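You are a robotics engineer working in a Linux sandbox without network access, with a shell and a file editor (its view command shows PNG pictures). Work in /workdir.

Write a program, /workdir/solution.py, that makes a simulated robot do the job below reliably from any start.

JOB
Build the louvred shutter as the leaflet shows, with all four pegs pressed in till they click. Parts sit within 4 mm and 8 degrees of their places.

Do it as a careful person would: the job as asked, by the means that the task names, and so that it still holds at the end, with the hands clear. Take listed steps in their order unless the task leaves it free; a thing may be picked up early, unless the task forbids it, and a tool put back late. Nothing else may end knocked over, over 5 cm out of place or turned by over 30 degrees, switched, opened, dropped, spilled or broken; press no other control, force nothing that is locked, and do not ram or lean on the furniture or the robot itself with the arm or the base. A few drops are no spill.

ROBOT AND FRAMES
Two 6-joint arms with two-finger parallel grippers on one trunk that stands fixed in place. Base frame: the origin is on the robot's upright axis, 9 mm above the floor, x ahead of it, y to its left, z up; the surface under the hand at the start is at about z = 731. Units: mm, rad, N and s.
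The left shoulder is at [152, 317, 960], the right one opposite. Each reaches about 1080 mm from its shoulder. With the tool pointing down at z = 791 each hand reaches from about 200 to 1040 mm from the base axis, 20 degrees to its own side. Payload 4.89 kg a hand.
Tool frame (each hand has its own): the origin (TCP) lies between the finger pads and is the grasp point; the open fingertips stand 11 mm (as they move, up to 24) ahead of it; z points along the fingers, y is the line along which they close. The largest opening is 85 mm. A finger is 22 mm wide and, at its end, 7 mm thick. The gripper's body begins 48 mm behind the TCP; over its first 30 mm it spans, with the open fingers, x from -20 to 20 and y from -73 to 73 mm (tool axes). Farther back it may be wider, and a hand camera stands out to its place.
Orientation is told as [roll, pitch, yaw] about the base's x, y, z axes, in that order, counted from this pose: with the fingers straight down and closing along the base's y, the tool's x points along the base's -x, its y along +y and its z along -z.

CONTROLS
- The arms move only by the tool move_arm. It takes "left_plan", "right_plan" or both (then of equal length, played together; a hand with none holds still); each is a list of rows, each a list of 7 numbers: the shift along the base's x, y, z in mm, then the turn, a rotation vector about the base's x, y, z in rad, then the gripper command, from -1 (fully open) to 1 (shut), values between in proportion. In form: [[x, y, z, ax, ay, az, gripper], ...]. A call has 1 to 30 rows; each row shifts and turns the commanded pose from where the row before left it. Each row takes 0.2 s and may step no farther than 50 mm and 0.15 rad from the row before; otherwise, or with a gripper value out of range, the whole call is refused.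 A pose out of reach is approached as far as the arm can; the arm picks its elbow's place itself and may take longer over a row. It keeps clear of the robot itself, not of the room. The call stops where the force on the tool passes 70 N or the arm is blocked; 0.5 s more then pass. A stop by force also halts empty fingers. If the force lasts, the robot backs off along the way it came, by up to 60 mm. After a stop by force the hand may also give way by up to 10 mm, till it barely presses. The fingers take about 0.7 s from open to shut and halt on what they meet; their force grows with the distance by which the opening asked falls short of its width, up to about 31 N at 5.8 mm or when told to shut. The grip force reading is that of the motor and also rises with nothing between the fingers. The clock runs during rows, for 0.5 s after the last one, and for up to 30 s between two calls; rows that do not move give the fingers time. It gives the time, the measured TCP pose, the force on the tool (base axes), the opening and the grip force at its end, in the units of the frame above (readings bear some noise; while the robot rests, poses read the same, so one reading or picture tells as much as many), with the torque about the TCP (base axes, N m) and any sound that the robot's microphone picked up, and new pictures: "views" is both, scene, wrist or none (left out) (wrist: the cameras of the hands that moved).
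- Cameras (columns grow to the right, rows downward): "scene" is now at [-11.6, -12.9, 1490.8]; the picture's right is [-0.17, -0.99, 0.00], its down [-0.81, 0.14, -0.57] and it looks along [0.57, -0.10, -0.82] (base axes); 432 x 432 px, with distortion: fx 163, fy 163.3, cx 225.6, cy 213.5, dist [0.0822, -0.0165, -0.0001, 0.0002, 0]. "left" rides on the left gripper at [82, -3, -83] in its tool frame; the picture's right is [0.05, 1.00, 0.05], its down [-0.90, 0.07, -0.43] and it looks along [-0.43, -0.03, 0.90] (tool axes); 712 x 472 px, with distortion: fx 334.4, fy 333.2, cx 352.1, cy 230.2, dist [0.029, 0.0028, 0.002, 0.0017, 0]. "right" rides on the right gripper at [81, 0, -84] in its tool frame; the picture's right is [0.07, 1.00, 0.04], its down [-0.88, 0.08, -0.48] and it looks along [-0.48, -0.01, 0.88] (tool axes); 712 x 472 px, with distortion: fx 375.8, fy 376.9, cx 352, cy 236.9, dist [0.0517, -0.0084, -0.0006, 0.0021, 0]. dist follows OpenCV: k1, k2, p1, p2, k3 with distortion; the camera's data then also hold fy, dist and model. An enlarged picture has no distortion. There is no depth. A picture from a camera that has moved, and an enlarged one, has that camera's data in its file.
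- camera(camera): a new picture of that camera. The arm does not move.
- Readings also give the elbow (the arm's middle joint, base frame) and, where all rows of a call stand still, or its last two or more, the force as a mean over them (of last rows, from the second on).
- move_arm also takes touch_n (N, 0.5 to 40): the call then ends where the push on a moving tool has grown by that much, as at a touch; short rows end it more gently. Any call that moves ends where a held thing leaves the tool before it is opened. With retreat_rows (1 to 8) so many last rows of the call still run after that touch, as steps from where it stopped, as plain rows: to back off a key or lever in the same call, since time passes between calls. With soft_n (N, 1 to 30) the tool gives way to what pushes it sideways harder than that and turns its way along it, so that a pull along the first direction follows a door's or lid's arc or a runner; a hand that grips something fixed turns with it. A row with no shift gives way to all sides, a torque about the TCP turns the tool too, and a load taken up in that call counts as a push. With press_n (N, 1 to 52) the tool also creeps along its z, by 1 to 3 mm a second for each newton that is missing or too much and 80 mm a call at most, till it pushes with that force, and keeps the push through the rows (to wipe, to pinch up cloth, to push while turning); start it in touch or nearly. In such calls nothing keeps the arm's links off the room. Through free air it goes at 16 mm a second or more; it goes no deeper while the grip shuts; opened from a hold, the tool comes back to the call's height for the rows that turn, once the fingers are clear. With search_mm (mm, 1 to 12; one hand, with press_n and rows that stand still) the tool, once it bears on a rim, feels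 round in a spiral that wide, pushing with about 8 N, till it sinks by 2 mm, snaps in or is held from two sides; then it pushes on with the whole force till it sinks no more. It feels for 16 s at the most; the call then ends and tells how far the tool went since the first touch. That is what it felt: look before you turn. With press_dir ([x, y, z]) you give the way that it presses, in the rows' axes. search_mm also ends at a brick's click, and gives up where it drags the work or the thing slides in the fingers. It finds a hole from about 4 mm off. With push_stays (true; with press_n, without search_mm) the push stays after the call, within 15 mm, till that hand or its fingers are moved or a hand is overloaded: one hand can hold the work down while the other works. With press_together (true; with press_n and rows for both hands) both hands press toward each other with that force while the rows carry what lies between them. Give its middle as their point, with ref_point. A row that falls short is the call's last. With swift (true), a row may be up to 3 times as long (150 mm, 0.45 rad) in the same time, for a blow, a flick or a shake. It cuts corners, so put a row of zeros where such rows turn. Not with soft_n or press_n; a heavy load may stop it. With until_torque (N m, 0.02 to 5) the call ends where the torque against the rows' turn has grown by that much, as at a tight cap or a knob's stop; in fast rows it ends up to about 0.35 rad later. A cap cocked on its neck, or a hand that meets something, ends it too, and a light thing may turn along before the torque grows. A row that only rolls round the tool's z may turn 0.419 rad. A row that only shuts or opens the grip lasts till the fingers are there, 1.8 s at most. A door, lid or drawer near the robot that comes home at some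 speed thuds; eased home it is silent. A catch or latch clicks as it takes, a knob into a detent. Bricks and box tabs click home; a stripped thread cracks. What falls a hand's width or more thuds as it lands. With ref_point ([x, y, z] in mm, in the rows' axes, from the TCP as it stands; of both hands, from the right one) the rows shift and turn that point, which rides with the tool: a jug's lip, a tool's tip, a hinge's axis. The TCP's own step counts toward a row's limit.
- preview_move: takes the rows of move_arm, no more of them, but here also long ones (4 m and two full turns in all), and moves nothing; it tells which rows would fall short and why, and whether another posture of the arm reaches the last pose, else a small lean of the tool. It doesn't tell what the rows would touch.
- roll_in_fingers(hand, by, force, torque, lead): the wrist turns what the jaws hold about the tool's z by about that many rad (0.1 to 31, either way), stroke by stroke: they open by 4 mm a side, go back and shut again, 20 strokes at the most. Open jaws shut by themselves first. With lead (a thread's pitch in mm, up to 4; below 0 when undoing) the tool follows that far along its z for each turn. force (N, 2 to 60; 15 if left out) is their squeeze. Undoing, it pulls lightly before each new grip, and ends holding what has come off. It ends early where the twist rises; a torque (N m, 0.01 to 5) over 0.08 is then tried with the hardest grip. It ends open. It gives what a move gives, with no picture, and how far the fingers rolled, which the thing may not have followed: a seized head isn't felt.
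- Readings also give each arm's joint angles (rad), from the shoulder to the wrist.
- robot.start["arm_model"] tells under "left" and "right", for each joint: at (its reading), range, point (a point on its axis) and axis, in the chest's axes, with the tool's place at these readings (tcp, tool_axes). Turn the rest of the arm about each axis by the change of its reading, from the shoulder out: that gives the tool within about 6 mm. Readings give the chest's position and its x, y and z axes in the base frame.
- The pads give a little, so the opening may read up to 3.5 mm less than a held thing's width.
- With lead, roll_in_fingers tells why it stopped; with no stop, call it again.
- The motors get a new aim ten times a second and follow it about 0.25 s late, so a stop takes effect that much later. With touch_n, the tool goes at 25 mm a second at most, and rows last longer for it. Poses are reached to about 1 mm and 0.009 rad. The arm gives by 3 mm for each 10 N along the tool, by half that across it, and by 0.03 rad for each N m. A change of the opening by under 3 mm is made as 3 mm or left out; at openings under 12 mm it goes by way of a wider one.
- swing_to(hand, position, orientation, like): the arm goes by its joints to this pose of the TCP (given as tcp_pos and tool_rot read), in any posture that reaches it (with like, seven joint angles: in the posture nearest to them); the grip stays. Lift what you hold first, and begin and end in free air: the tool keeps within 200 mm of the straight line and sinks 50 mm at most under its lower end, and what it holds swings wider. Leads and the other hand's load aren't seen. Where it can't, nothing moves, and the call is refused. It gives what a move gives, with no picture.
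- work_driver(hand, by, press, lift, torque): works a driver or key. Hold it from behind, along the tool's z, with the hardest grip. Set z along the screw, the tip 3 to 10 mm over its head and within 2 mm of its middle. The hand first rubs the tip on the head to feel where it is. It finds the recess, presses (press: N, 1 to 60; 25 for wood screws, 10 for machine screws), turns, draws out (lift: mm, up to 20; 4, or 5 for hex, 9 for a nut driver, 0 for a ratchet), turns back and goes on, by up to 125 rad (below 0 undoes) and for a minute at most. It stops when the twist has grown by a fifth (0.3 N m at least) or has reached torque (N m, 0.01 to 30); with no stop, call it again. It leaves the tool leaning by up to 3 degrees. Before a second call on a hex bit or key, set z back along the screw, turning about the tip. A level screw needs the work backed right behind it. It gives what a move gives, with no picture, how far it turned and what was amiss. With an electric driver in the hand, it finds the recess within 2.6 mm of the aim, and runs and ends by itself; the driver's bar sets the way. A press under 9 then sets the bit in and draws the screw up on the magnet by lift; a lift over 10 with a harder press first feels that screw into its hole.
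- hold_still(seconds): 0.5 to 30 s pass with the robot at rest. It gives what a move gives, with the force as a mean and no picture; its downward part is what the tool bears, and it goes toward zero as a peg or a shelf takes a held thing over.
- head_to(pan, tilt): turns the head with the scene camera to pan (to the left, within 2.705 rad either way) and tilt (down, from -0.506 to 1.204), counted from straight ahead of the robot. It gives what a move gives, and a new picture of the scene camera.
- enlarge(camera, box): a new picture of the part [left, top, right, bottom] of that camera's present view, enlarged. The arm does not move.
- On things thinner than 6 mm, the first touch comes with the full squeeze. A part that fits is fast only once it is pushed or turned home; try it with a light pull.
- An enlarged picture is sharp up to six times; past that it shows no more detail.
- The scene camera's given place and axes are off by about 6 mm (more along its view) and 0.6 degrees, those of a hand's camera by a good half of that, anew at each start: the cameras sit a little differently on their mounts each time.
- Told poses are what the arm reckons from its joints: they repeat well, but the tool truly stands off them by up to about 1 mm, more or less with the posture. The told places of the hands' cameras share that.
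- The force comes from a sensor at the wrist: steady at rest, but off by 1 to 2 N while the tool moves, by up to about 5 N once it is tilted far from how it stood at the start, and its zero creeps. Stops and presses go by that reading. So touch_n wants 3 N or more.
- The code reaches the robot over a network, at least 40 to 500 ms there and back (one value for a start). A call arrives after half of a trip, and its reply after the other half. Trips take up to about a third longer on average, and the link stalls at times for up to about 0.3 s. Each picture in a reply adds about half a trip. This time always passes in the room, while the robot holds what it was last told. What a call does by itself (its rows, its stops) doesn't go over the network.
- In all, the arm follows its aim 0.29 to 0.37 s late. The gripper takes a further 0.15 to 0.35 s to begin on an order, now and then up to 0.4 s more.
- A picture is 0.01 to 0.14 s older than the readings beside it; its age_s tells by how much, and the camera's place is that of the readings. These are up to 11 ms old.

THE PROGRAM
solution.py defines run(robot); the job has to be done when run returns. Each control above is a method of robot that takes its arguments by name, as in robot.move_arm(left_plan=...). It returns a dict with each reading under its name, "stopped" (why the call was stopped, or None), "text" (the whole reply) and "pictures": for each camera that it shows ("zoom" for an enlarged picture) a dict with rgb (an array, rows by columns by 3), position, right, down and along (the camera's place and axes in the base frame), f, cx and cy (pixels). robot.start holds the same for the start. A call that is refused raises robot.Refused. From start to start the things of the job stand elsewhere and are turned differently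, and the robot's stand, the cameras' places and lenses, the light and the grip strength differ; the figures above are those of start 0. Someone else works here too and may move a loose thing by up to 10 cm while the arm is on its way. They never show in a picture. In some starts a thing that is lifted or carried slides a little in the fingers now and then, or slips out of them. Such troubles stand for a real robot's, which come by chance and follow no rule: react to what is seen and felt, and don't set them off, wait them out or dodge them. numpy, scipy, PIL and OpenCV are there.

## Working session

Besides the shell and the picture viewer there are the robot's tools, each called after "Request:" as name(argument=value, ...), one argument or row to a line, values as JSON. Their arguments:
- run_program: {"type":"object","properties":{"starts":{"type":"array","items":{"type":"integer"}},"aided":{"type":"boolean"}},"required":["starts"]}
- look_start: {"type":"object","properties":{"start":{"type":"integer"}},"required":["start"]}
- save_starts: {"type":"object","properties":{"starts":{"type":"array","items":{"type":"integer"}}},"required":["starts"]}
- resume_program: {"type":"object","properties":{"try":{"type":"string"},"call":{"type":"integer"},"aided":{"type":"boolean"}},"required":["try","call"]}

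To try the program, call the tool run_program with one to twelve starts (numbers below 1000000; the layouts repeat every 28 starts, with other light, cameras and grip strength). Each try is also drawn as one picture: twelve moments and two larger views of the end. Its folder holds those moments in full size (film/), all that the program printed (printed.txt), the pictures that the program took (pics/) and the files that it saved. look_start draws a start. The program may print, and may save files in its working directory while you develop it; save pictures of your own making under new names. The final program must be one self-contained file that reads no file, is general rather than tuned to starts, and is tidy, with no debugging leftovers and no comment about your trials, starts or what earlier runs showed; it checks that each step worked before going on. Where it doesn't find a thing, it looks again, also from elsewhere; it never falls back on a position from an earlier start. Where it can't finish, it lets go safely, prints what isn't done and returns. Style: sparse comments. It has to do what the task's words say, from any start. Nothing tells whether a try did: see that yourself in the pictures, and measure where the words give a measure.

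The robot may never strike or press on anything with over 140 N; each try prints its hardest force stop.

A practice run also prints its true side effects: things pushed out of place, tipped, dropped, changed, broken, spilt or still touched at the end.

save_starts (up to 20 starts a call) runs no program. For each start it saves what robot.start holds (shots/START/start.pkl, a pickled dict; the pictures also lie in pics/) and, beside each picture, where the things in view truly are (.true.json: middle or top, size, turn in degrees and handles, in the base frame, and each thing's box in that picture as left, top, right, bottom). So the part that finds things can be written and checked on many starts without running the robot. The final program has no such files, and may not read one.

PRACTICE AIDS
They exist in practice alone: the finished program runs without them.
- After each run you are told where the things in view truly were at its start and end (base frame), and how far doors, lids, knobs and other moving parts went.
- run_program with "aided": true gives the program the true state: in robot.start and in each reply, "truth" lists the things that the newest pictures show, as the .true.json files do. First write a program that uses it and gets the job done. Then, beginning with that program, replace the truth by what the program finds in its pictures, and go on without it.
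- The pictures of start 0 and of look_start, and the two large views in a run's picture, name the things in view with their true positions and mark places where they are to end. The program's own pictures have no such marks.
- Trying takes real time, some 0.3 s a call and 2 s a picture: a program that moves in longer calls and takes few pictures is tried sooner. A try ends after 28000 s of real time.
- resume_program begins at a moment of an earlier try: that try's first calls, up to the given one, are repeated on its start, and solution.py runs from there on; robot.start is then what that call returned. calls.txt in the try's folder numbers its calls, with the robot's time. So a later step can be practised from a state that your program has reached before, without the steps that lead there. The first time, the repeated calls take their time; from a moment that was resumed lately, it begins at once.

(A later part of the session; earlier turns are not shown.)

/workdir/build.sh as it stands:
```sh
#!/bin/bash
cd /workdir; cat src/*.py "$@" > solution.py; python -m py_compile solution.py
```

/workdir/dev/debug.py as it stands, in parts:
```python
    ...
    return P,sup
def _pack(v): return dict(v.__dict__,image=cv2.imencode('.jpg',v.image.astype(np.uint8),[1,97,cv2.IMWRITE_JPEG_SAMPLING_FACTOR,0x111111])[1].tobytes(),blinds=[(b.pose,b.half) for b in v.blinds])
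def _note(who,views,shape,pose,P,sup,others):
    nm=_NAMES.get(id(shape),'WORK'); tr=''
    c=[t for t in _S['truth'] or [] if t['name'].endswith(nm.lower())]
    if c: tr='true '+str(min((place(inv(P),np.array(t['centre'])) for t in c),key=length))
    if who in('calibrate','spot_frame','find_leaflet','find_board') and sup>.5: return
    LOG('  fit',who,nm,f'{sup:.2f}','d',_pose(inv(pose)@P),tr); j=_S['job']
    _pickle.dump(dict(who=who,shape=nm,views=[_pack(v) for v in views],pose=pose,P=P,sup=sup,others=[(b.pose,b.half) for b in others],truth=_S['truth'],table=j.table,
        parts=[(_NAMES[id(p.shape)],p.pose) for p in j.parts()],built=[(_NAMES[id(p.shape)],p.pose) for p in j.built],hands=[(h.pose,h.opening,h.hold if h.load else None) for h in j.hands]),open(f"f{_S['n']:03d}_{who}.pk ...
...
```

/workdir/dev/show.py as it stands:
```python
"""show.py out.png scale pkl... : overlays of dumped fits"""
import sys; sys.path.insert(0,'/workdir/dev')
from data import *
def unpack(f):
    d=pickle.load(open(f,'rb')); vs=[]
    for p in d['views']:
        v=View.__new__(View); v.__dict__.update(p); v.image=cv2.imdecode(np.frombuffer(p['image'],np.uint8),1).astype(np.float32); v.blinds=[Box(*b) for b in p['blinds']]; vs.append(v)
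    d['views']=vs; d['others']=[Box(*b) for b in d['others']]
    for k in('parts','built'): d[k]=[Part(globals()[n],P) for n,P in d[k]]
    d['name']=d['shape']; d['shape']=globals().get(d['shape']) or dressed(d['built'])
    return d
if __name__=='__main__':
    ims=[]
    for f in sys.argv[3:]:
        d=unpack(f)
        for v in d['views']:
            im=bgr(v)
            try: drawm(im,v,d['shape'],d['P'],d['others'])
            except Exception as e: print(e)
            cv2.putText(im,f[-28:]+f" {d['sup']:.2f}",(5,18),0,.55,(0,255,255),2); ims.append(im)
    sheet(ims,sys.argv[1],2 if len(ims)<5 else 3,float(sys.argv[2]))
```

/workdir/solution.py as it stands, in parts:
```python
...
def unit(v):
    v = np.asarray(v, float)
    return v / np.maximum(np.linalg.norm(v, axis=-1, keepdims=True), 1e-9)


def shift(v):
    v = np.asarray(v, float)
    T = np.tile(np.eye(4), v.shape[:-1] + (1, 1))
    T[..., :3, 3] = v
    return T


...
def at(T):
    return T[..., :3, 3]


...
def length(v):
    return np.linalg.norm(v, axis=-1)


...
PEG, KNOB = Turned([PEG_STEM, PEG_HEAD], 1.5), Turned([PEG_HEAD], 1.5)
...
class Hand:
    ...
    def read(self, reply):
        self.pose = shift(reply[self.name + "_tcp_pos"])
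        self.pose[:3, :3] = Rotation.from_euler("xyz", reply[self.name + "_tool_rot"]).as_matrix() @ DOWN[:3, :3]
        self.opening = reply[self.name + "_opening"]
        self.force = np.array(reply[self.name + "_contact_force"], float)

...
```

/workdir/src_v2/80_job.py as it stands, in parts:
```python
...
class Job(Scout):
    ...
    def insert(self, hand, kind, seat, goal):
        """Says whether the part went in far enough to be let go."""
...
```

```bash
cd /workdir; diff -r src_v8 src; grep -n "range_peg" dev/debug.py; sed -n 335,470p src/80_job.py
```

```text
diff -r src_v8/50_seeing.py src/50_seeing.py
247a248,256
> def range_peg(views, pose, others):
>     """Slides a peg along the views' lines of sight to where they agree on it."""
>     for guides, steps, reach in (views[:1], range(-36, 49, 6), 4), (views, range(-12, 13, 4), 3):
>         guesses = [shift(step * unit(at(pose) - at(view.pose))) @ pose for view in guides for step in steps]
>         found = [fit(views, PEG, guess, (6, 6, 6, 0.25, 0.25, FIXED), reach, others) for guess in guesses]
>         pose, support = ranked(views, PEG, found, others)[0]
>     return pose, support
> 
> 
diff -r src_v8/75_scout.py src/75_scout.py
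255,258c255,257
<         found = [best_fit(views, PEG, shift(np.outer(range(-36, 49, 6), ray)) @ stance, (6, 6, 6, tilt, tilt, FIXED), 4, others)
<                  for stance, tilt in [(pose, 0.25), (on_its_head, 0.02)][:2 - lying]]
<         for pose, support in sorted(found, key=lambda f: -f[1]):
<             if support > 0.5 and self.could_be_peg(views, pose, others):
---
>         for stance in [pose] if lying else [pose, on_its_head]:
>             pose, support = range_peg(views, stance, others)
>             if support > 0.57 and self.could_be_peg(views, pose, others):

    def insert_slat(self, hand, frame, seat, goal):
        seat = frame @ seat @ shift(-0.7 * X)  # a seated slat leans on one wall of its slot
        if not self.ease_in(hand, seat, goal, 88 * Y, 44.5, 6, 0 * X) or self.lower(hand, seat, goal, 10) > 34:
            return False
        with contextlib.suppress(OutOfSight):
            self.check_hold(hand, 0.35)
        return self.setbacks > 2 or place(inv(seat) @ hand.pose @ hand.hold, (-88 * Y, 88 * Y))[:, 2].max() < 38

    def insert_strip(self, hand, frame, seat, goal):
        inward = -np.sign(seat[1, 3]) * Y
        return self.ease_in(hand, frame @ seat, goal, 135 * X, 4.5, 4.5, 2 * inward) and self.lower(hand, frame @ seat, goal, 10) < 7

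    def insert_peg(self, hand, frame, seat, goal):
        """Feels with the peg's tip for the strip's hole, and draws the strip against the rail's lip, where the holes line up."""
        strip = min((part for part in self.built if part.shape is STRIP), key=lambda part: length(at(part.pose) - at(seat)))
        hole, views = seat[0, 3] * X, self.close_views(hand.camera, PEG, hand.pose @ hand.hold)
        seen, support = fit(views, STRIP, frame @ strip.pose, sliding(STRIP, Z, 1), 2.5, self.boxes(strip) + hand.carried())
        frame = shift(place(seen, hole) - place(frame @ strip.pose, hole)) @ frame if support > 0.3 else frame
        clear, entered = shift(np.outer((28, 17), Z) - at(goal)) @ goal
        for probe in PROBES:
            upper = frame @ shift(place(strip.pose, hole) + Z + probe)
            hand.line(upper @ clear @ inv(hand.hold), 10)
            if self.lower(hand, upper, entered, 4) < 21:
                break
            hand.line(upper @ clear @ inv(hand.hold), 10)
        else:
            return False
        start, to_lip = at(hand.pose), (at(seat) - place(strip.pose, hole)) * (1, 1, 0) + 2 * np.sign(seat[1, 3]) * Y
        hand.feel(shift(frame[:3, :3] @ (to_lip + self.dither())) @ hand.pose)
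        return self.lower(hand, shift((at(hand.pose) - start) * (1, 1, 0) - 2 * Z) @ upper, goal, 5) < 20

    def regrip(self, hand, kind, seats):
        """A peg that is handed over goes from head to stem or from stem to head; where that won't do, it is laid down."""
        if kind is not PEGS:
            lay = False
        elif hand.width == kind.width:
            lay = self.reaches(hand, kind, seats[0])
        else:
            lay = hand.width == PEG_LENGTH or not self.reaches(self.other(hand), kind, seats[0])
        return (lay and self.lay_down(hand, seats)) or self.hand_over(hand, kind, seats[0])

    def bring(self, kind, seats):
        again = bool(self.laden())
        hand = self.laden()[0] if again else self.pick(kind, seats)
        for passes in range(4):
            if hand.width == kind.width:
                self.check_hold(hand, 1 if again and not passes else 0.55)
                (cost,), (goal,) = self.homing(hand, kind, seats[0], inv(hand.hold)[None])
                if np.isfinite(cost):
                    break
            if passes == 3:
                if min(length(at(self.frame.pose @ seats[0]) - other.linkage.shoulder) for other in self.hands) > 750:
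                    self.budge(self.frame)
                raise Setback(f"the {kind.name}'s place is out of reach")
            hand = self.regrip(hand, kind, seats)
        if kind is PEGS and self.setbacks:
            self.recheck_strip(at(seats[0]))
        beside = -0.5 * at(seats[0]) * Y * (kind is STRIPS)  # a strip right above its rail would hide it
        self.go(hand, self.frame.pose @ seats[0] @ shift(beside + kind.hover * Z - at(goal)) @ goal @ inv(hand.hold) @ shift(-20 * Z))
        views = self.check_hold(hand)
        frame = self.check_frame([hand.camera.look()] if kind is PEGS else views) @ shift(self.dither())
        hand.way_out = kind.way_out(frame @ seats[0], goal)
        if not {SLATS: self.insert_slat, STRIPS: self.insert_strip, PEGS: self.insert_peg}[kind](hand, frame, seats[0], goal):
            raise Setback(f"the {kind.name} did not go in")
        hand.release(7)
        hand.back_out()

    def sitting(self, kind, seat):
        """The pose, in the frame's axes, of the part that a look shows in a seat or part way in, or None.

        One that lies askew there counts as loose.
        """
        if kind is SLATS:
            views, frame = self.view_frame(0.8 * seat[0, 3], 255, 0.25 * X - Z)
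            shape, offsets, spread = SLAT, np.outer(range(0, 33, 8), Z), (0.5, FIXED, 4, 0.05, 0.01, 0.005)
        elif kind is STRIPS:
            views, frame = self.view_frame()
            shape, offsets, spread = LAID_STRIP, grid((0, -6, 6), (0, -6, 6), (0,)), ON_RAIL
        else:
            frame = self.view_frame()[1]
            views = self.close_views(self.peer(place(frame @ seat, 15 * Z), 220, (0.6, 0, -1)), PEG, frame @ seat)
            shape, offsets, spread = PEG, np.outer(range(0, 19, 3), Z), (1.5, 1.5, 4, 0.05, 0.05, FIXED)
        alike = [Box(frame @ box.pose, box.half + 3) for part in self.built if part.shape is shape for box in part.boxes()]
        pose, support = best_fit(views, shape, frame @ seat @ shift(offsets), spread, 4, self.boxes() + alike, 0.85)
        if support < 0.55 or (kind is STRIPS and support < bare_rail(views, frame @ seat)):
            return None
        off = kind.offsets(frame @ seat, pose)
        if length(off[:, :3 if kind is STRIPS else 2]).max() < (6 if kind is PEGS else 3.5):
            return inv(frame) @ pose
        if fit(views, kind.shape, pose, spread, 2, self.boxes())[1] > 0.5:
            self.loose.append(Part(kind.shape, pose))
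        return None

    def push_on(self, slat, seat):
        """Pushes a slat that sticks in its slot on, near its higher end."""
        off = SLATS.offsets(seat, slat)[:, 2]
        top = place(self.frame.pose @ slat, SLATS.marks[off.argmax()] * (1, 0.3, 1)) + Z
        move = -off.max() * (self.frame.pose @ seat)[:3, 2]
        hand, pose = self.fingertips_on(shift([top]), move, self.obstacles())
        if hand:
            self.go(hand, shift(35 * Z) @ pose, 0)
            hand.way_out = 50 * Z
            hand.feel(pose)
            hand.feel(shift(move) @ pose, 6)

    def press(self, peg):
        """Pushes a peg that stands in its hole home with the shut fingertips."""
        top = place(self.frame.pose, np.r_[place(peg, 15 * Z)[:2], PEGS.seats[0, 2, 3] + PEG_LENGTH / 2])
        hand, pose = self.fingertips_on(shift([top]), 0 * Z, self.obstacles())
        if not hand:
            raise Setback("the peg's head is out of reach")
        self.go(hand, shift(35 * Z) @ pose, 0)
        hand.way_out, hand.clicked = 40 * Z, False
        if hand.feel(shift(-3 * Z) @ pose) > 24 or not hand.touched:
            raise Setback("the peg's head is not where it should be")
        for force in (16, 22, 28, 35, 43, 52):  # by degrees, or the hand slams down when the peg gives
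            if not hand.clicked:
                hand.play(hand.pose[None], 14, press_n=force, press_dir=[0, 0, -1])
        hand.line(shift(20 * Z) @ hand.pose, 5)
        if not hand.clicked and (self.setbacks < 2 or hand.feel(shift(-3 * Z) @ pose) > 5):
            raise Setback("the peg did not click")
        hand.back_out()

    def regroup(self):
        for hand in self.hands:
            if not hand.load and hand.asked == 0 and hand.opening > 1:
                hand.jaws(hand.opening + 8)
            hand.back_out()
        try:
            self.view_frame()
        except Setback:
            pose, support = self.spot_frame(self.overview())
            if support > 0.35:
                self.frame.pose = flat_pose(self.above(at(pose), 0), heading(pose[:3, 0] * (pose[:3, 0] @ self.frame.pose[:3, 0])))
            self.view_frame()
```

```bash
cd /workdir && export OMP_NUM_THREADS=1 OPENBLAS_NUM_THREADS=1; python - <<'E'
s=open('dev/debug.py').read()
s=s.replace("def _pack(v):","""_range=range_peg
def range_peg(views,pose,others):
    P,sup=_range(views,pose,others); _note('confirm_peg',views,PEG,pose,P,sup,others); return P,sup
def _pack(v):""",1)
open('dev/debug.py','w').write(s)
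E
cat > dev/t42.py <<'E'
import sys; sys.path.insert(0,'/workdir/dev')
from show import *
for f in ['035_start2047/f332','035_start2047/f400','035_start2047/f672','035_start2047/f477','035_start2047/f463','023_start409/f679','024_start395/f436']:
    d=unpack(f'runs/{f}_confirm_peg.pkl'); ray=unit(at(d['pose'])-at(d['views'][0].pose))
    P,s=range_peg(d['views'],shift(36*ray)@d['pose'],d['others'])
    print(f,round(s,2),min([length(np.array(t['centre'])-at(P)) for t in d['truth'] or [] if t['name'].endswith('peg')],default=999))
E
python dev/t42.py; ./build.sh dev/debug.py; timeout 500 python dev/mock.py 3 2>&1 | tail -3; grep -c DONE /tmp/mock/3/log.txt; ./build.sh; cp -r src src_v9; cp solution.py final_v9.py; wc -l solution.py; grep -n "truth\|LOG\|open(\|pickle" solution.py
```

```text
035_start2047/f332 0.76 0.8370073004471111
035_start2047/f400 0.78 0.6826134037000755
035_start2047/f672 0.7 1.1165878746756228
035_start2047/f477 0.52 999
035_start2047/f463 0.54 88.86753046939188
023_start409/f679 0.81 1.8815369571868428
024_start395/f436 0.83 1.156969054076762
Stopped: the peg's head is not where it should be.
Not done: 4 of the 4 pegs.
3 (8, 2, 0) 274c 148p 90s 12 
10
2077 solution.py
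```

```bash
cd /workdir; grep -n "touch\|stopped\|heard" dev/mock.py | cut -c1-220; grep -n "touched" src/*.py | cut -c1-200; grep "SETBACK\|Traceback\|find PEG" /tmp/mock/3/log.txt | head -5 | cut -c1-160; cmp solution.py final_v9.py && echo same
```

```text
69:    def reply(s,stopped=None,text=''):
70:        s.calls+=1; d=dict(stopped=stopped,text='clock: 0'+text,clock=s.clock,pictures={})
85:    def move_arm(s,touch_n=None,press_n=None,press_dir=None,search_mm=None,**plans):
113:                        if press_n: p[1]=shift((49-L[2])*Z)@p[1]; return s.reply()|dict(heard='snap' if L[2]>49.5 else None)
114:                        if touch_n: return s.reply('the force on the tool changed by as much as was asked')
src/60_robot.py:49:        self.touched = self.clicked = False
src/60_robot.py:103:        """Moves gently till something is touched, and gives the distance that was left."""
src/60_robot.py:104:        self.touched = bool(self.line(target, 4, touch_n=force)["stopped"])
src/80_job.py:89:            if hand.feel(target @ shift(aside), 5) < (1.8 if width == STRIPS.width else 3.5) or not hand.touched:
src/80_job.py:93:        if hand.touched:
src/80_job.py:449:        if hand.feel(shift(-3 * Z) @ pose) > 24 or not hand.touched:
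[294 454s r71] find PEG missing 0 [646 471 770] [653 531 770] [ 983 -149  745] [ 838 -270  745]
[320 490s r83] SETBACK fill the peg's head is not where it should be
[329 502s r84] SETBACK fill the peg's head is not where it should be
[338 514s r85] SETBACK fill the peg's head is not where it should be
[347 528s r85] SETBACK fill the peg's head is not where it should be
same
```

```bash
cd /workdir && sed -n 85,135p dev/mock.py | cut -c1-200; grep -v fit_frame /tmp/mock/3/log.txt | sed -n '/find PEG/,/SETBACK/p' | head -24 | cut -c1-160
```

```text
    def move_arm(s,touch_n=None,press_n=None,press_dir=None,search_mm=None,**plans):
        (key,rows),=plans.items(); h=key[:-5]; rows=np.array(rows); assert 0<len(rows)<=30 and length(rows[:,:3]).max()<=50 and length(rows[:,3:6]).max()<=.15 and abs(rows[:,6]).max()<=1,rows
        if s.hook: s.hook(s,h,rows)
        for r in rows:
            s.clock+=.2; s.T[h]=T=stepped(s.T[h],r[:3],r[3:6]); want=42.6*(1-r[6]); H=s.held[h]
            if H: H[0][1]=T@H[1]
            if H and want>s.op[h]+2: s.held[h]=None; s.settle(H[0]); H=None
            if not H:
                for p in s.parts if want<s.op[h]-1 else ():
                    b=SH[p[0]].boxes[-1]; q=place(inv(T)@p[1]@b.pose,grid(*[np.linspace(-x,x,int(x/1.5)+2) for x in b.half])) if p[0]!='peg' else place(inv(T)@p[1],[z*Z+(8 if z>4 else 3.85)*a for z in
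                    q=q[(abs(q[:,0])<11)&(q[:,2]<24.3)&(q[:,2]>-13)&(abs(q[:,1])<s.op[h]/2+.5)]
                    if len(q) and np.ptp(q[:,1])>want:
                        G=shift((0,-(q[:,1].max()+q[:,1].min())/2,0))@inv(T)@p[1]; s.held[h]=(p,G); want=np.ptp(q[:,1])-1; break
                for nm,sh,w in(('rack',RACK,12),('F',FRAME,24)):
                    if not s.held[h] and want<w and any(2*b.half[:2].min()==w and b.moved(getattr(s,nm)).distance(place(T,20*Z)-r[:3])<0 for b in sh.boxes):
                        want=w
                        for p in s.parts:
                            if (abs(at(inv(getattr(s,nm))@p[1])[:2])<(140,105)).all(): p[1]=shift(r[:3]*(1,1,0))@p[1]
                        setattr(s,nm,shift(r[:3]*(1,1,0))@getattr(s,nm))
                s.op[h]=want
            pts,rad=hand_spheres(s.op[h]+(2 if s.held[h] else 0)); g=min(clearance(place(T[None],pts),rad,s.solids())[0],clearance(*Linkage(1 if h=='left' else -1,(60,420 if h=='left' else -420,960)).
            if g<-1.2: s.bumps.append((s.calls+s.pics,h,round(float(g),1)))
            if not s.held[h] and s.op[h]<3:
                for p in s.parts:
                    if p[0]!='peg' or p[1][2,2]<.95: continue
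                    q=place(inv(p[1])@T,pts[rad==1]); q=q[length(q[:,:2])<6]; L=at(inv(s.F)@p[1])
                    if len(q) and q[:,2].min()<(20 if not press_n else 30) and length(HOLES[:,:2]-L[:2]).min()<2.5:
                        d=q[:,2].min()-20+(L[2]-49 if press_n else 0); s.T[h]=shift(-d*Z)@T
                        if press_n: p[1]=shift((49-L[2])*Z)@p[1]; return s.reply()|dict(heard='snap' if L[2]>49.5 else None)
                        if touch_n: return s.reply('the force on the tool changed by as much as was asked')
        s.clock+=.7; return s.reply()
    def verdict(s):
        L=[(k,inv(s.F)@P) for k,P in s.parts]
        ok=lambda kind,seats,ax:sum(any(k==kind and length(at(P)-at(S))<3 and abs(P[:3,ax]@S[:3,ax])>.99 for k,P in L) for S in seats)
        return ok('slat',SLAT_SEATS,0),ok('strip',STRIP_SEATS,0),ok('peg',shift(HOLES+7*Z),2)
SRC=open('solution.py').read()
SH=dict(slat=SLAT,strip=STRIP,peg=PEG)
def one(a):
    n,hook=a; m=Mock(n); d=f'/tmp/mock/{n}'; os.system(f'rm -rf {d}; mkdir -p {d}'); src=SRC
    if hook: g=dict(globals()); exec(open('dev/hooks.py').read(),g); m.hook=g[hook](m,np.random.default_rng(n))
    os.chdir(d); g={}; t=time.time(); exec(compile(src,'/workdir/solution.py','exec'),g); g['run'](m); os.chdir('/workdir')
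    print(n,m.verdict(),f'{m.calls}c {m.pics}p {time.time()-t:.0f}s',open(d+'/log.txt').read().count('SETBACK') or '',m.bumps[:3] or '',flush=True)
if __name__=='__main__':
    from multiprocessing import Pool
    Pool(2,maxtasksperchild=1).map(one,[(int(a),os.environ.get('HOOK')) for a in sys.argv[1:]],1)
[294 454s r71] find PEG missing 0 [646 471 770] [653 531 770] [ 983 -149  745] [ 838 -270  745]
[294 454s r82] plan_pick left [646.5 471.  769.7] grasp 10 [ 0.   0.  31.3] w16 tilt 0 cam [ 0. -1.  0.]
[301 466s r83] feel left [ 0.5 -0.  -0. ] F[0. 0. 0.]
[302 467s r83] jaws left 0 -> 15.0 at [645.5 471.  801. ] tilt 0 cam [ 0. -1. -0.]
[304 469s r83]   fit check_hold PEG 0.88 d [-0.  -0.   0.1] r[-0.2 -0.7  0. ] 
[306 474s r83]   fit check_hold PEG 0.99 d [-0.  -0.1 -0. ] r[ 0.  0. -0.] 
[308 474s r83]   fit insert_peg STRIP 0.89 d [-0.  0.  0.] r[-0.  0. -0.] 
[310 476s r83] feel left [0.4 0.4 0.2] F[0. 0. 0.] load [-100.1  -96.1   65.9]
[311 477s r83] feel left [-0.3  0.1  0. ] F[0. 0. 0.] load [-99.5 -98.3  65.9]
[312 479s r83] feel left [0.4 0.4 0.2] F[0. 0. 0.] load [-99.5 -98.3  52.9]
[313 480s r83] jaws left 23 -> 23.0 at [618.2 226.  822.2] tilt 1 cam [-1.   0.1 -0. ]
[318 486s r83]   fit sitting PEG 0.98 d [ 0.6 -0.8  0.6] r[-0.2  0.2 -0. ] 
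[320 490s r83] feel left [-0.  0.  0.] F[0. 0. 0.]
[320 490s r83] SETBACK fill the peg's head is not where it should be
```

Request:
run_program(
  starts=[2051,2052,2053,2054,2055,2056,2057,2058,2059,2060,2061,2062],
)

```text
start 2051: the program ran to its end; ended at 850 s after 408 calls; force stops 0; side effects: none; picture: runs/036_start2051/film.png
truly, at the start (base frame, mm): white shutter frame middle [830.0, -34.0, 755.0], turned -169.0 degrees; teal slat middle [742.0, 445.0, 762.0], turned 100.0 degrees; teal slat middle [748.0, 409.0, 762.0], turned 100.0 degrees; teal slat middle [755.0, 374.0, 762.0], turned 100.0 degrees; teal slat middle [761.0, 338.0, 762.0], turned 100.0 degrees; teal slat middle [768.0, 303.0, 762.0], turned 100.0 degrees; teal slat middle [764.0, 265.0, 762.0], turned 100.0 degrees; teal slat middle [781.0, 232.0, 762.0], turned 100.0 degrees; teal slat middle [787.0, 197.0, 762.0], turned 100.0 degrees; white cover strip middle [874.0, -245.0, 756.0], turned -159.0 degrees; white cover strip middle [890.0, -327.0, 756.0], turned 17.0 degrees; wooden peg middle [799.0, -499.0, 740.0], turned -174.0 degrees; wooden peg middle [907.0, -386.0, 763.0], turned -10.0 degrees; wooden peg middle [961.0, -362.0, 763.0], turned -49.0 degrees; wooden peg middle [739.0, -227.0, 740.0], turned -87.0 degrees; slat board middle [765.0, 321.0, 744.0], turned -80.0 degrees
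truly, at the end (base frame, mm): white shutter frame middle [830.0, -34.0, 755.0], turned -169.0 degrees; teal slat middle [934.0, -15.0, 754.0], turned 11.0 degrees; teal slat middle [816.0, -36.0, 754.0], turned 11.0 degrees; teal slat middle [904.0, -21.0, 754.0], turned 11.0 degrees; teal slat middle [757.0, -47.0, 754.0], turned 11.0 degrees; teal slat middle [727.0, -53.0, 754.0], turned 11.0 degrees; teal slat middle [875.0, -26.0, 754.0], turned 11.0 degrees; teal slat middle [786.0, -42.0, 754.0], turned 11.0 degrees; teal slat middle [845.0, -31.0, 754.0], turned 11.0 degrees; white cover strip middle [848.0, -128.0, 780.0], turned -169.0 degrees; white cover strip middle [812.0, 61.0, 780.0], turned 11.0 degrees; wooden peg middle [910.0, 79.0, 781.0], turned 120.0 degrees; wooden peg middle [749.0, -147.0, 781.0], turned 0.0 degrees; wooden peg middle [946.0, -110.0, 781.0], turned -140.0 degrees; folded red t-shirt middle [627.0, 697.0, 763.0], turned -75.0 degrees; folded red t-shirt middle [639.0, 692.0, 742.0], turned -78.0 degrees

start 2052: the program ran to its end; ended at 958 s after 473 calls; force stops 0; side effects: none; picture: runs/036_start2052/film.png
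truly, at the start (base frame, mm): white shutter frame middle [765.0, -219.0, 755.0], turned -92.0 degrees; teal slat middle [846.0, 248.0, 762.0], turned 86.0 degrees; teal slat middle [844.0, 212.0, 762.0], turned 86.0 degrees; teal slat middle [842.0, 176.0, 762.0], turned 86.0 degrees; teal slat middle [839.0, 140.0, 762.0], turned 86.0 degrees; teal slat middle [837.0, 105.0, 762.0], turned 86.0 degrees; teal slat middle [835.0, 69.0, 762.0], turned 86.0 degrees; teal slat middle [832.0, 33.0, 762.0], turned 86.0 degrees; teal slat middle [830.0, -3.0, 762.0], turned 86.0 degrees; white cover strip middle [761.0, -446.0, 756.0], turned -11.0 degrees; white cover strip middle [722.0, -518.0, 756.0], turned 177.0 degrees; wooden peg middle [545.0, -568.0, 740.0], turned -5.0 degrees; wooden peg middle [704.0, -601.0, 763.0], turned -116.0 degrees; wooden peg middle [748.0, -566.0, 764.0], turned -63.0 degrees; wooden peg middle [853.0, -598.0, 750.0], turned -176.0 degrees; slat board middle [838.0, 123.0, 744.0], turned -94.0 degrees
truly, at the end (base frame, mm): white shutter frame middle [765.0, -219.0, 755.0], turned -92.0 degrees; teal slat middle [769.0, -113.0, 755.0], turned 88.0 degrees; teal slat middle [761.0, -323.0, 755.0], turned 88.0 degrees; teal slat middle [768.0, -143.0, 755.0], turned 88.0 degrees; teal slat middle [765.0, -233.0, 755.0], turned 88.0 degrees; teal slat middle [767.0, -173.0, 755.0], turned 88.0 degrees; teal slat middle [766.0, -203.0, 755.0], turned -92.0 degrees; teal slat middle [764.0, -263.0, 755.0], turned -92.0 degrees; teal slat middle [763.0, -293.0, 755.0], turned 88.0 degrees; white cover strip middle [669.0, -215.0, 780.0], turned 88.0 degrees; white cover strip middle [862.0, -223.0, 780.0], turned 88.0 degrees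; wooden peg middle [857.0, -323.0, 782.0], turned -67.0 degrees; wooden peg middle [865.0, -123.0, 782.0], turned 153.0 degrees; folded red t-shirt middle [848.0, 534.0, 764.0], turned -97.0 degrees; folded red t-shirt middle [858.0, 525.0, 742.0], turned -99.0 degrees; peg board middle [743.0, -530.0, 750.0], turned -96.0 degrees

start 2053: the program ran to its end; ended at 1526 s after 631 calls; force stops 0; side effects: none; picture: runs/036_start2053/film.png
truly, at the start (base frame, mm): white shutter frame middle [888.0, -63.0, 761.0], turned -104.0 degrees; teal slat middle [967.0, 401.0, 768.0], turned 71.0 degrees; teal slat middle [955.0, 367.0, 768.0], turned 71.0 degrees; teal slat middle [944.0, 333.0, 768.0], turned 71.0 degrees; teal slat middle [932.0, 299.0, 768.0], turned 71.0 degrees; teal slat middle [920.0, 265.0, 768.0], turned 71.0 degrees; teal slat middle [908.0, 231.0, 768.0], turned 71.0 degrees; teal slat middle [897.0, 197.0, 768.0], turned 71.0 degrees; teal slat middle [885.0, 163.0, 768.0], turned 71.0 degrees; white cover strip middle [836.0, -267.0, 762.0], turned 165.0 degrees; white cover strip middle [810.0, -336.0, 762.0], turned 164.0 degrees; wooden peg middle [803.0, -476.0, 746.0], turned 119.0 degrees; wooden peg middle [780.0, -419.0, 767.0], turned 22.0 degrees; wooden peg middle [841.0, -407.0, 769.0], turned -101.0 degrees; wooden peg middle [660.0, -354.0, 746.0], turned 55.0 degrees; peg board middle [822.0, -347.0, 756.0], turned -101.0 degrees
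truly, at the end (base frame, mm): white shutter frame middle [887.0, -63.0, 761.0], turned -104.0 degrees; teal slat middle [861.0, -164.0, 760.0], turned 76.0 degrees; teal slat middle [868.0, -135.0, 760.0], turned 76.0 degrees; teal slat middle [875.0, -106.0, 760.0], turned 76.0 degrees; teal slat middle [906.0, 10.0, 760.0], turned 76.0 degrees; teal slat middle [898.0, -18.0, 760.0], turned 76.0 degrees; teal slat middle [913.0, 39.0, 760.0], turned 76.0 degrees; teal slat middle [891.0, -48.0, 760.0], turned 76.0 degrees; teal slat middle [883.0, -77.0, 760.0], turned 76.0 degrees; white cover strip middle [980.0, -87.0, 786.0], turned -104.0 degrees; white cover strip middle [793.0, -39.0, 786.0], turned -104.0 degrees; wooden peg middle [955.0, -184.0, 787.0], turned -163.0 degrees; folded red t-shirt middle [976.0, 691.0, 769.0], turned -100.0 degrees; folded red t-shirt middle [986.0, 681.0, 748.0], turned -102.0 degrees

start 2054: the program ran to its end; ended at 897 s after 434 calls; force stops 0; side effects: none; picture: runs/036_start2054/film.png
truly, at the start (base frame, mm): white shutter frame middle [812.0, -49.0, 758.0], turned -84.0 degrees; teal slat middle [823.0, 414.0, 765.0], turned 90.0 degrees; teal slat middle [823.0, 378.0, 765.0], turned 90.0 degrees; teal slat middle [824.0, 342.0, 765.0], turned 90.0 degrees; teal slat middle [824.0, 306.0, 765.0], turned 90.0 degrees; teal slat middle [824.0, 270.0, 765.0], turned 90.0 degrees; teal slat middle [825.0, 234.0, 765.0], turned 90.0 degrees; teal slat middle [825.0, 198.0, 765.0], turned 90.0 degrees; teal slat middle [825.0, 162.0, 765.0], turned 90.0 degrees; white cover strip middle [855.0, -277.0, 759.0], turned 6.0 degrees; white cover strip middle [855.0, -347.0,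 759.0], turned -176.0 degrees; wooden peg middle [838.0, -409.0, 767.0], turned -23.0 degrees; wooden peg middle [898.0, -402.0, 767.0], turned -2.0 degrees; wooden peg middle [992.0, -489.0, 743.0], turned -163.0 degrees; peg board middle [863.0, -351.0, 753.0], turned -84.0 degrees; slat board middle [824.0, 288.0, 747.0], turned -90.0 degrees
truly, at the end (base frame, mm): white shutter frame middle [812.0, -49.0, 758.0], turned -84.0 degrees; teal slat middle [813.0, -63.0, 758.0], turned 96.0 degrees; teal slat middle [799.0, 56.0, 758.0], turned 96.0 degrees; teal slat middle [804.0, 26.0, 758.0], turned 96.0 degrees; teal slat middle [806.0, -4.0, 758.0], turned 96.0 degrees; teal slat middle [809.0, -34.0, 758.0], turned 96.0 degrees; teal slat middle [822.0, -153.0, 758.0], turned 96.0 degrees; teal slat middle [819.0, -123.0, 758.0], turned 96.0 degrees; teal slat middle [817.0, -93.0, 758.0], turned 96.0 degrees; white cover strip middle [908.0, -38.0, 783.0], turned 96.0 degrees; white cover strip middle [716.0, -60.0, 783.0], turned -84.0 degrees; wooden peg middle [918.0, -138.0, 785.0], turned -125.0 degrees; wooden peg middle [727.0, -159.0, 785.0], turned -18.0 degrees; wooden peg middle [705.0, 40.0, 785.0], turned -55.0 degrees; wooden peg middle [896.0, 60.0, 785.0], turned -151.0 degrees; folded red t-shirt middle [751.0, 689.0, 767.0], turned -85.0 degrees

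start 2055: the program ran to its end; ended at 1073 s after 527 calls; force stops 0; side effects: none; picture: runs/036_start2055/film.png
truly, at the start (base frame, mm): white shutter frame middle [741.0, 91.0, 765.0], turned 94.0 degrees; teal slat middle [655.0, 554.0, 772.0], turned 117.0 degrees; teal slat middle [671.0, 522.0, 772.0], turned 117.0 degrees; teal slat middle [688.0, 490.0, 772.0], turned 117.0 degrees; teal slat middle [704.0, 458.0, 772.0], turned 117.0 degrees; teal slat middle [721.0, 426.0, 772.0], turned 117.0 degrees; teal slat middle [737.0, 394.0, 772.0], turned 117.0 degrees; teal slat middle [754.0, 362.0, 772.0], turned 117.0 degrees; teal slat middle [770.0, 329.0, 772.0], turned 117.0 degrees; white cover strip middle [831.0, -111.0, 766.0], turned -168.0 degrees; white cover strip middle [840.0, -191.0, 766.0], turned 6.0 degrees; wooden peg middle [726.0, -341.0, 750.0], turned -174.0 degrees; wooden peg middle [814.0, -256.0, 773.0], turned -125.0 degrees; wooden peg middle [874.0, -252.0, 773.0], turned -92.0 degrees; wooden peg middle [995.0, -228.0, 754.0], turned -12.0 degrees; slat board middle [713.0, 442.0, 754.0], turned -63.0 degrees
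truly, at the end (base frame, mm): white shutter frame middle [741.0, 90.0, 765.0], turned 94.0 degrees; teal slat middle [744.0, 45.0, 764.0], turned -86.0 degrees; teal slat middle [748.0, -15.0, 764.0], turned -86.0 degrees; teal slat middle [736.0, 164.0, 764.0], turned 94.0 degrees; teal slat middle [746.0, 15.0, 764.0], turned -86.0 degrees; teal slat middle [740.0, 104.0, 764.0], turned 94.0 degrees; teal slat middle [741.0, 74.0, 764.0], turned 94.0 degrees; teal slat middle [738.0, 134.0, 764.0], turned 94.0 degrees; teal slat middle [735.0, 194.0, 764.0], turned 94.0 degrees; white cover strip middle [837.0, 96.0, 790.0], turned 93.0 degrees; white cover strip middle [644.0, 84.0, 790.0], turned 94.0 degrees; wooden peg middle [843.0, -4.0, 791.0], turned -134.0 degrees; wooden peg middle [651.0, -16.0, 791.0], turned -62.0 degrees; wooden peg middle [638.0, 184.0, 791.0], turned -44.0 degrees; wooden peg middle [830.0, 196.0, 792.0], turned 105.0 degrees; folded red t-shirt middle [606.0, 828.0, 773.0], turned -79.0 degrees

start 2056: the program ran to its end; ended at 798 s after 419 calls; force stops 0; side effects: none; picture: runs/036_start2056/film.png
truly, at the start (base frame, mm): white shutter frame middle [833.0, -24.0, 772.0], turned -105.0 degrees; teal slat middle [910.0, 417.0, 779.0], turned 73.0 degrees; teal slat middle [900.0, 382.0, 779.0], turned 73.0 degrees; teal slat middle [890.0, 348.0, 779.0], turned 73.0 degrees; teal slat middle [879.0, 313.0, 779.0], turned 73.0 degrees; teal slat middle [869.0, 279.0, 779.0], turned 73.0 degrees; teal slat middle [858.0, 245.0, 779.0], turned 73.0 degrees; teal slat middle [848.0, 210.0, 779.0], turned 73.0 degrees; teal slat middle [837.0, 176.0, 779.0], turned 73.0 degrees; white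 cover strip middle [806.0, -251.0, 773.0], turned 175.0 degrees; white cover strip middle [798.0, -325.0, 773.0], turned 171.0 degrees; wooden peg middle [702.0, -449.0, 757.0], turned 116.0 degrees; wooden peg middle [765.0, -376.0, 780.0], turned -34.0 degrees; wooden peg middle [824.0, -382.0, 780.0], turned -147.0 degrees; wooden peg middle [635.0, -237.0, 757.0], turned 135.0 degrees; peg board middle [799.0, -324.0, 767.0], turned -95.0 degrees
truly, at the end (base frame, mm): white shutter frame middle [833.0, -24.0, 772.0], turned -105.0 degrees; teal slat middle [814.0, -95.0, 771.0], turned 75.0 degrees; teal slat middle [806.0, -124.0, 771.0], turned 75.0 degrees; teal slat middle [821.0, -66.0, 771.0], turned 75.0 degrees; teal slat middle [838.0, -9.0, 771.0], turned 75.0 degrees; teal slat middle [830.0, -38.0, 771.0], turned 75.0 degrees; teal slat middle [861.0, 78.0, 771.0], turned 75.0 degrees; teal slat middle [845.0, 20.0, 771.0], turned 75.0 degrees; teal slat middle [854.0, 49.0, 771.0], turned 75.0 degrees; white cover strip middle [927.0, -50.0, 797.0], turned -105.0 degrees; white cover strip middle [740.0, 1.0, 797.0], turned -105.0 degrees; wooden peg middle [899.0, -146.0, 798.0], turned -165.0 degrees; wooden peg middle [714.0, -95.0, 798.0], turned -18.0 degrees; wooden peg middle [767.0, 98.0, 798.0], turned -118.0 degrees; wooden peg middle [952.0, 47.0, 798.0], turned -152.0 degrees; folded red t-shirt middle [903.0, 719.0, 780.0], turned -97.0 degrees

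start 2057: the program ran to its end; ended at 1348 s after 590 calls; force stops 0; side effects: none; picture: runs/036_start2057/film.png
truly, at the start (base frame, mm): white shutter frame middle [833.0, 24.0, 760.0], turned 20.0 degrees; teal slat middle [700.0, 473.0, 767.0], turned 102.0 degrees; teal slat middle [707.0, 437.0, 767.0], turned -78.0 degrees; teal slat middle [715.0, 402.0, 767.0], turned 102.0 degrees; teal slat middle [722.0, 367.0, 767.0], turned 102.0 degrees; teal slat middle [729.0, 331.0, 767.0], turned 102.0 degrees; teal slat middle [736.0, 296.0, 767.0], turned 102.0 degrees; teal slat middle [744.0, 261.0, 767.0], turned 102.0 degrees; teal slat middle [751.0, 226.0, 767.0], turned 102.0 degrees; white cover strip middle [836.0, -166.0, 761.0], turned -168.0 degrees; white cover strip middle [847.0, -233.0, 761.0], turned 13.0 degrees; wooden peg middle [985.0, -332.0, 745.0], turned 45.0 degrees; wooden peg middle [849.0, -277.0, 768.0], turned -89.0 degrees; wooden peg middle [918.0, -275.0, 769.0], turned -70.0 degrees; wooden peg middle [726.0, -352.0, 745.0], turned 32.0 degrees; slat board middle [726.0, 349.0, 749.0], turned -78.0 degrees
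truly, at the end (base frame, mm): white shutter frame middle [832.0, 24.0, 760.0], turned 20.0 degrees; teal slat middle [789.0, 8.0, 760.0], turned -160.0 degrees; teal slat middle [733.0, -13.0, 760.0], turned -160.0 degrees; teal slat middle [761.0, -2.0, 760.0], turned 20.0 degrees; teal slat middle [902.0, 50.0, 760.0], turned 20.0 degrees; teal slat middle [874.0, 39.0, 760.0], turned 20.0 degrees; teal slat middle [930.0, 59.0, 760.0], turned 20.0 degrees; teal slat middle [817.0, 19.0, 760.0], turned 20.0 degrees; teal slat middle [845.0, 29.0, 760.0], turned 20.0 degrees; white cover strip middle [864.0, -66.0, 785.0], turned -160.0 degrees; white cover strip middle [799.0, 115.0, 785.0], turned -160.0 degrees; wooden peg middle [959.0, -32.0, 787.0], turned -160.0 degrees; wooden peg middle [771.0, -101.0, 787.0], turned -7.0 degrees; wooden peg middle [893.0, 148.0, 787.0], turned 89.0 degrees; wooden peg middle [705.0, 80.0, 787.0], turned -130.0 degrees; folded red t-shirt middle [615.0, 761.0, 769.0], turned -76.0 degrees

start 2058: the program ran to its end; ended at 5157 s after 2082 calls; force stops 0; side effects: none; picture: runs/036_start2058/film.png
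truly, at the start (base frame, mm): white shutter frame middle [886.0, -42.0, 761.0], turned -72.0 degrees; teal slat middle [755.0, 416.0, 768.0], turned 99.0 degrees; teal slat middle [760.0, 380.0, 768.0], turned 99.0 degrees; teal slat middle [766.0, 345.0, 768.0], turned 99.0 degrees; teal slat middle [771.0, 309.0, 768.0], turned 99.0 degrees; teal slat middle [777.0, 274.0, 768.0], turned 99.0 degrees; teal slat middle [783.0, 238.0, 768.0], turned 99.0 degrees; teal slat middle [788.0, 203.0, 768.0], turned 99.0 degrees; teal slat middle [794.0, 167.0, 768.0], turned 99.0 degrees; white cover strip middle [892.0, -247.0, 762.0], turned -163.0 degrees; white cover strip middle [900.0, -329.0, 762.0], turned -167.0 degrees; wooden peg middle [981.0, -458.0, 746.0], turned -158.0 degrees; wooden peg middle [885.0, -397.0, 769.0], turned 125.0 degrees; wooden peg middle [944.0, -384.0, 769.0], turned 155.0 degrees; wooden peg middle [1077.0, -248.0, 746.0], turned 61.0 degrees; peg board middle [902.0, -337.0, 756.0], turned -77.0 degrees
truly, at the end (base frame, mm): white shutter frame middle [886.0, -41.0, 761.0], turned -73.0 degrees; teal slat middle [863.0, 31.0, 760.0], turned -73.0 degrees; teal slat middle [854.0, 60.0, 760.0], turned 107.0 degrees; teal slat middle [916.0, -141.0, 760.0], turned 107.0 degrees; teal slat middle [907.0, -112.0, 760.0], turned 107.0 degrees; teal slat middle [872.0, 2.0, 760.0], turned 107.0 degrees; teal slat middle [898.0, -84.0, 760.0], turned 107.0 degrees; teal slat middle [890.0, -55.0, 760.0], turned 107.0 degrees; teal slat middle [881.0, -27.0, 760.0], turned 107.0 degrees; white cover strip middle [978.0, -13.0, 786.0], turned -73.0 degrees; white cover strip middle [794.0, -70.0, 786.0], turned -73.0 degrees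; folded red t-shirt middle [622.0, 682.0, 769.0], turned -76.0 degrees; folded red t-shirt middle [634.0, 677.0, 748.0], turned -78.0 degrees; pink wrapped soap middle [839.0, 658.0, 748.0], turned -120.0 degrees; green soap dish middle [833.0, 787.0, 746.0], turned -107.0 degrees; slat board middle [774.0, 291.0, 750.0], turned -81.0 degrees
truly, parts that move: brown gift mailer left lid wing turns from 90 (shut) to 0 (open) degrees: 0 at the start, 0 to 0 on the way, 0 at the end; brown gift mailer lid turns from 90 (shut) to 0 (open) degrees: -0 at the start, -0 to -0 on the way, -0 at the end; brown gift mailer left inner wall turns from 90 (shut) to 0 (open) degrees: 0 at the start, 0 to 0 on the way, 0 at the end; brown gift mailer left outer wall turns from 90 (shut) to 0 (open) degrees: -0 at the start, -0 to -0 on the way, -0 at the end
Stopped: no peg was found.
Not done: 1 of the 4 pegs.

start 2059: the program ran to its end; ended at 1049 s after 513 calls; force stops 0; side effects: none; picture: runs/036_start2059/film.png
truly, at the start (base frame, mm): white shutter frame middle [801.0, 105.0, 755.0], turned -87.0 degrees; teal slat middle [1020.0, -169.0, 762.0], turned 3.0 degrees; teal slat middle [984.0, -171.0, 762.0], turned 3.0 degrees; teal slat middle [948.0, -172.0, 762.0], turned 3.0 degrees; teal slat middle [912.0, -174.0, 762.0], turned 3.0 degrees; teal slat middle [876.0, -176.0, 762.0], turned 3.0 degrees; teal slat middle [840.0, -178.0, 762.0], turned 3.0 degrees; teal slat middle [804.0, -179.0, 762.0], turned 3.0 degrees; teal slat middle [768.0, -181.0, 762.0], turned 3.0 degrees; white cover strip middle [753.0, 430.0, 756.0], turned 106.0 degrees; white cover strip middle [827.0, 461.0, 756.0], turned 98.0 degrees;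 wooden peg middle [886.0, 436.0, 764.0], turned 162.0 degrees; wooden peg middle [869.0, 494.0, 764.0], turned 41.0 degrees; wooden peg middle [974.0, -315.0, 740.0], turned -105.0 degrees; peg board middle [825.0, 450.0, 750.0], turned 16.0 degrees
truly, at the end (base frame, mm): white shutter frame middle [801.0, 105.0, 755.0], turned -87.0 degrees; teal slat middle [806.0, 1.0, 755.0], turned -87.0 degrees; teal slat middle [805.0, 31.0, 755.0], turned -87.0 degrees; teal slat middle [795.0, 211.0, 755.0], turned -87.0 degrees; teal slat middle [797.0, 181.0, 755.0], turned -87.0 degrees; teal slat middle [803.0, 61.0, 755.0], turned -87.0 degrees; teal slat middle [802.0, 91.0, 755.0], turned 93.0 degrees; teal slat middle [799.0, 151.0, 755.0], turned -87.0 degrees; teal slat middle [800.0, 121.0, 755.0], turned -87.0 degrees; white cover strip middle [897.0, 111.0, 780.0], turned 93.0 degrees; white cover strip middle [705.0, 100.0, 780.0], turned -87.0 degrees; wooden peg middle [903.0, 11.0, 782.0], turned 144.0 degrees; folded red t-shirt middle [750.0, 859.0, 764.0], turned -84.0 degrees; folded red t-shirt middle [761.0, 853.0, 742.0], turned -86.0 degrees; pink wrapped soap middle [951.0, 770.0, 742.0], turned -89.0 degrees; peg board middle [825.0, 450.0, 750.0], turned 16.0 degrees

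start 2060: the program ran to its end; ended at 1074 s after 445 calls; force stops 0; side effects: none; picture: runs/036_start2060/film.png
truly, at the start (base frame, mm): white shutter frame middle [815.0, -40.0, 755.0], turned -162.0 degrees; teal slat middle [713.0, -345.0, 762.0], turned -172.0 degrees; teal slat middle [748.0, -340.0, 762.0], turned -172.0 degrees; teal slat middle [784.0, -335.0, 762.0], turned -172.0 degrees; teal slat middle [819.0, -329.0, 762.0], turned -172.0 degrees; teal slat middle [855.0, -324.0, 762.0], turned -172.0 degrees; teal slat middle [891.0, -319.0, 762.0], turned -172.0 degrees; teal slat middle [926.0, -314.0, 762.0], turned -172.0 degrees; teal slat middle [962.0, -308.0, 762.0], turned -172.0 degrees; white cover strip middle [880.0, 307.0, 756.0], turned 90.0 degrees; white cover strip middle [802.0, 331.0, 756.0], turned 87.0 degrees; wooden peg middle [691.0, -478.0, 740.0], turned -123.0 degrees; wooden peg middle [715.0, 336.0, 761.0], turned -125.0 degrees; wooden peg middle [741.0, 280.0, 763.0], turned 13.0 degrees; wooden peg middle [826.0, -448.0, 740.0], turned -86.0 degrees; peg board middle [795.0, 313.0, 750.0], turned -177.0 degrees
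truly, at the end (base frame, mm): white shutter frame middle [816.0, -39.0, 755.0], turned -162.0 degrees; teal slat middle [773.0, -53.0, 755.0], turned -162.0 degrees; teal slat middle [916.0, -7.0, 754.0], turned -162.0 degrees; teal slat middle [888.0, -16.0, 754.0], turned -162.0 degrees; teal slat middle [717.0, -71.0, 754.0], turned -162.0 degrees; teal slat middle [745.0, -62.0, 754.0], turned -162.0 degrees; teal slat middle [802.0, -44.0, 754.0], turned -162.0 degrees; teal slat middle [859.0, -25.0, 754.0], turned -162.0 degrees; teal slat middle [831.0, -34.0, 754.0], turned -162.0 degrees; white cover strip middle [846.0, -131.0, 780.0], turned -162.0 degrees; white cover strip middle [786.0, 52.0, 780.0], turned -162.0 degrees; wooden peg middle [941.0, -100.0, 781.0], turned -163.0 degrees; wooden peg middle [881.0, 83.0, 781.0], turned -151.0 degrees; wooden peg middle [691.0, 21.0, 781.0], turned -89.0 degrees; wooden peg middle [750.0, -162.0, 782.0], turned -23.0 degrees; folded red t-shirt middle [753.0, 713.0, 763.0], turned -87.0 degrees

start 2061: the program ran to its end; ended at 853 s after 442 calls; force stops 0; side effects: none; picture: runs/036_start2061/film.png
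truly, at the start (base frame, mm): white shutter frame middle [821.0, 239.0, 764.0], turned 106.0 degrees; teal slat middle [956.0, -19.0, 771.0], turned -158.0 degrees; teal slat middle [923.0, -33.0, 771.0], turned 22.0 degrees; teal slat middle [889.0, -46.0, 771.0], turned 22.0 degrees; teal slat middle [856.0, -60.0, 771.0], turned 22.0 degrees; teal slat middle [822.0, -74.0, 771.0], turned 22.0 degrees; teal slat middle [789.0, -87.0, 771.0], turned 22.0 degrees; teal slat middle [756.0, -101.0, 771.0], turned 22.0 degrees; teal slat middle [722.0, -114.0, 771.0], turned 22.0 degrees; white cover strip middle [636.0, 529.0, 765.0], turned 108.0 degrees; white cover strip middle [699.0, 550.0, 765.0], turned 104.0 degrees; wooden peg middle [825.0, 458.0, 759.0], turned -160.0 degrees; wooden peg middle [768.0, 542.0, 772.0], turned 148.0 degrees; wooden peg middle [770.0, 598.0, 772.0], turned 160.0 degrees; wooden peg middle [907.0, -186.0, 749.0], turned -178.0 degrees; peg board middle [706.0, 553.0, 759.0], turned 18.0 degrees
truly, at the end (base frame, mm): white shutter frame middle [821.0, 238.0, 764.0], turned 106.0 degrees; teal slat middle [793.0, 339.0, 763.0], turned -74.0 degrees; teal slat middle [851.0, 137.0, 763.0], turned 106.0 degrees; teal slat middle [842.0, 165.0, 763.0], turned 106.0 degrees; teal slat middle [834.0, 195.0, 763.0], turned 106.0 degrees; teal slat middle [800.0, 309.0, 763.0], turned -74.0 degrees; teal slat middle [826.0, 223.0, 763.0], turned -74.0 degrees; teal slat middle [809.0, 281.0, 763.0], turned 106.0 degrees; teal slat middle [817.0, 252.0, 763.0], turned 106.0 degrees; white cover strip middle [913.0, 265.0, 789.0], turned 106.0 degrees; white cover strip middle [728.0, 211.0, 789.0], turned -74.0 degrees;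 wooden peg middle [886.0, 361.0, 791.0], turned 175.0 degrees; wooden peg middle [701.0, 308.0, 790.0], turned 29.0 degrees; wooden peg middle [757.0, 115.0, 791.0], turned -64.0 degrees; wooden peg middle [941.0, 169.0, 790.0], turned 168.0 degrees; folded red t-shirt middle [595.0, 959.0, 772.0], turned -77.0 degrees

start 2062: the program ran to its end; ended at 1024 s after 459 calls; force stops 0; side effects: none; picture: runs/036_start2062/film.png
truly, at the start (base frame, mm): white shutter frame middle [806.0, -168.0, 757.0], turned -11.0 degrees; teal slat middle [930.0, 303.0, 764.0], turned 72.0 degrees; teal slat middle [919.0, 269.0, 764.0], turned 72.0 degrees; teal slat middle [908.0, 234.0, 764.0], turned 72.0 degrees; teal slat middle [897.0, 200.0, 764.0], turned 72.0 degrees; teal slat middle [886.0, 166.0, 764.0], turned 72.0 degrees; teal slat middle [875.0, 132.0, 764.0], turned 72.0 degrees; teal slat middle [864.0, 97.0, 764.0], turned 72.0 degrees; teal slat middle [853.0, 63.0, 764.0], turned 72.0 degrees; white cover strip middle [770.0, -386.0, 758.0], turned 170.0 degrees; white cover strip middle [765.0, -441.0, 758.0], turned 170.0 degrees; wooden peg middle [579.0, -411.0, 742.0], turned -56.0 degrees; wooden peg middle [724.0, -497.0, 766.0], turned -6.0 degrees; wooden peg middle [783.0, -508.0, 766.0], turned -33.0 degrees; wooden peg middle [644.0, -467.0, 752.0], turned -25.0 degrees; peg board middle [763.0, -449.0, 752.0], turned -100.0 degrees
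truly, at the end (base frame, mm): white shutter frame middle [806.0, -168.0, 757.0], turned -11.0 degrees; teal slat middle [731.0, -155.0, 757.0], turned -11.0 degrees; teal slat middle [702.0, -148.0, 757.0], turned -11.0 degrees; teal slat middle [908.0, -188.0, 757.0], turned -11.0 degrees; teal slat middle [879.0, -183.0, 757.0], turned -11.0 degrees; teal slat middle [849.0, -177.0, 757.0], turned 169.0 degrees; teal slat middle [820.0, -172.0, 757.0], turned 169.0 degrees; teal slat middle [790.0, -166.0, 757.0], turned 169.0 degrees; teal slat middle [761.0, -161.0, 757.0], turned 169.0 degrees; white cover strip middle [788.0, -263.0, 782.0], turned 169.0 degrees; white cover strip middle [824.0, -74.0, 782.0], turned 169.0 degrees; wooden peg middle [922.0, -92.0, 784.0], turned -159.0 degrees; folded red t-shirt middle [962.0, 589.0, 766.0], turned -103.0 degrees; folded red t-shirt middle [971.0, 579.0, 744.0], turned -105.0 degrees; peg board middle [763.0, -449.0, 752.0], turned -100.0 degrees
```

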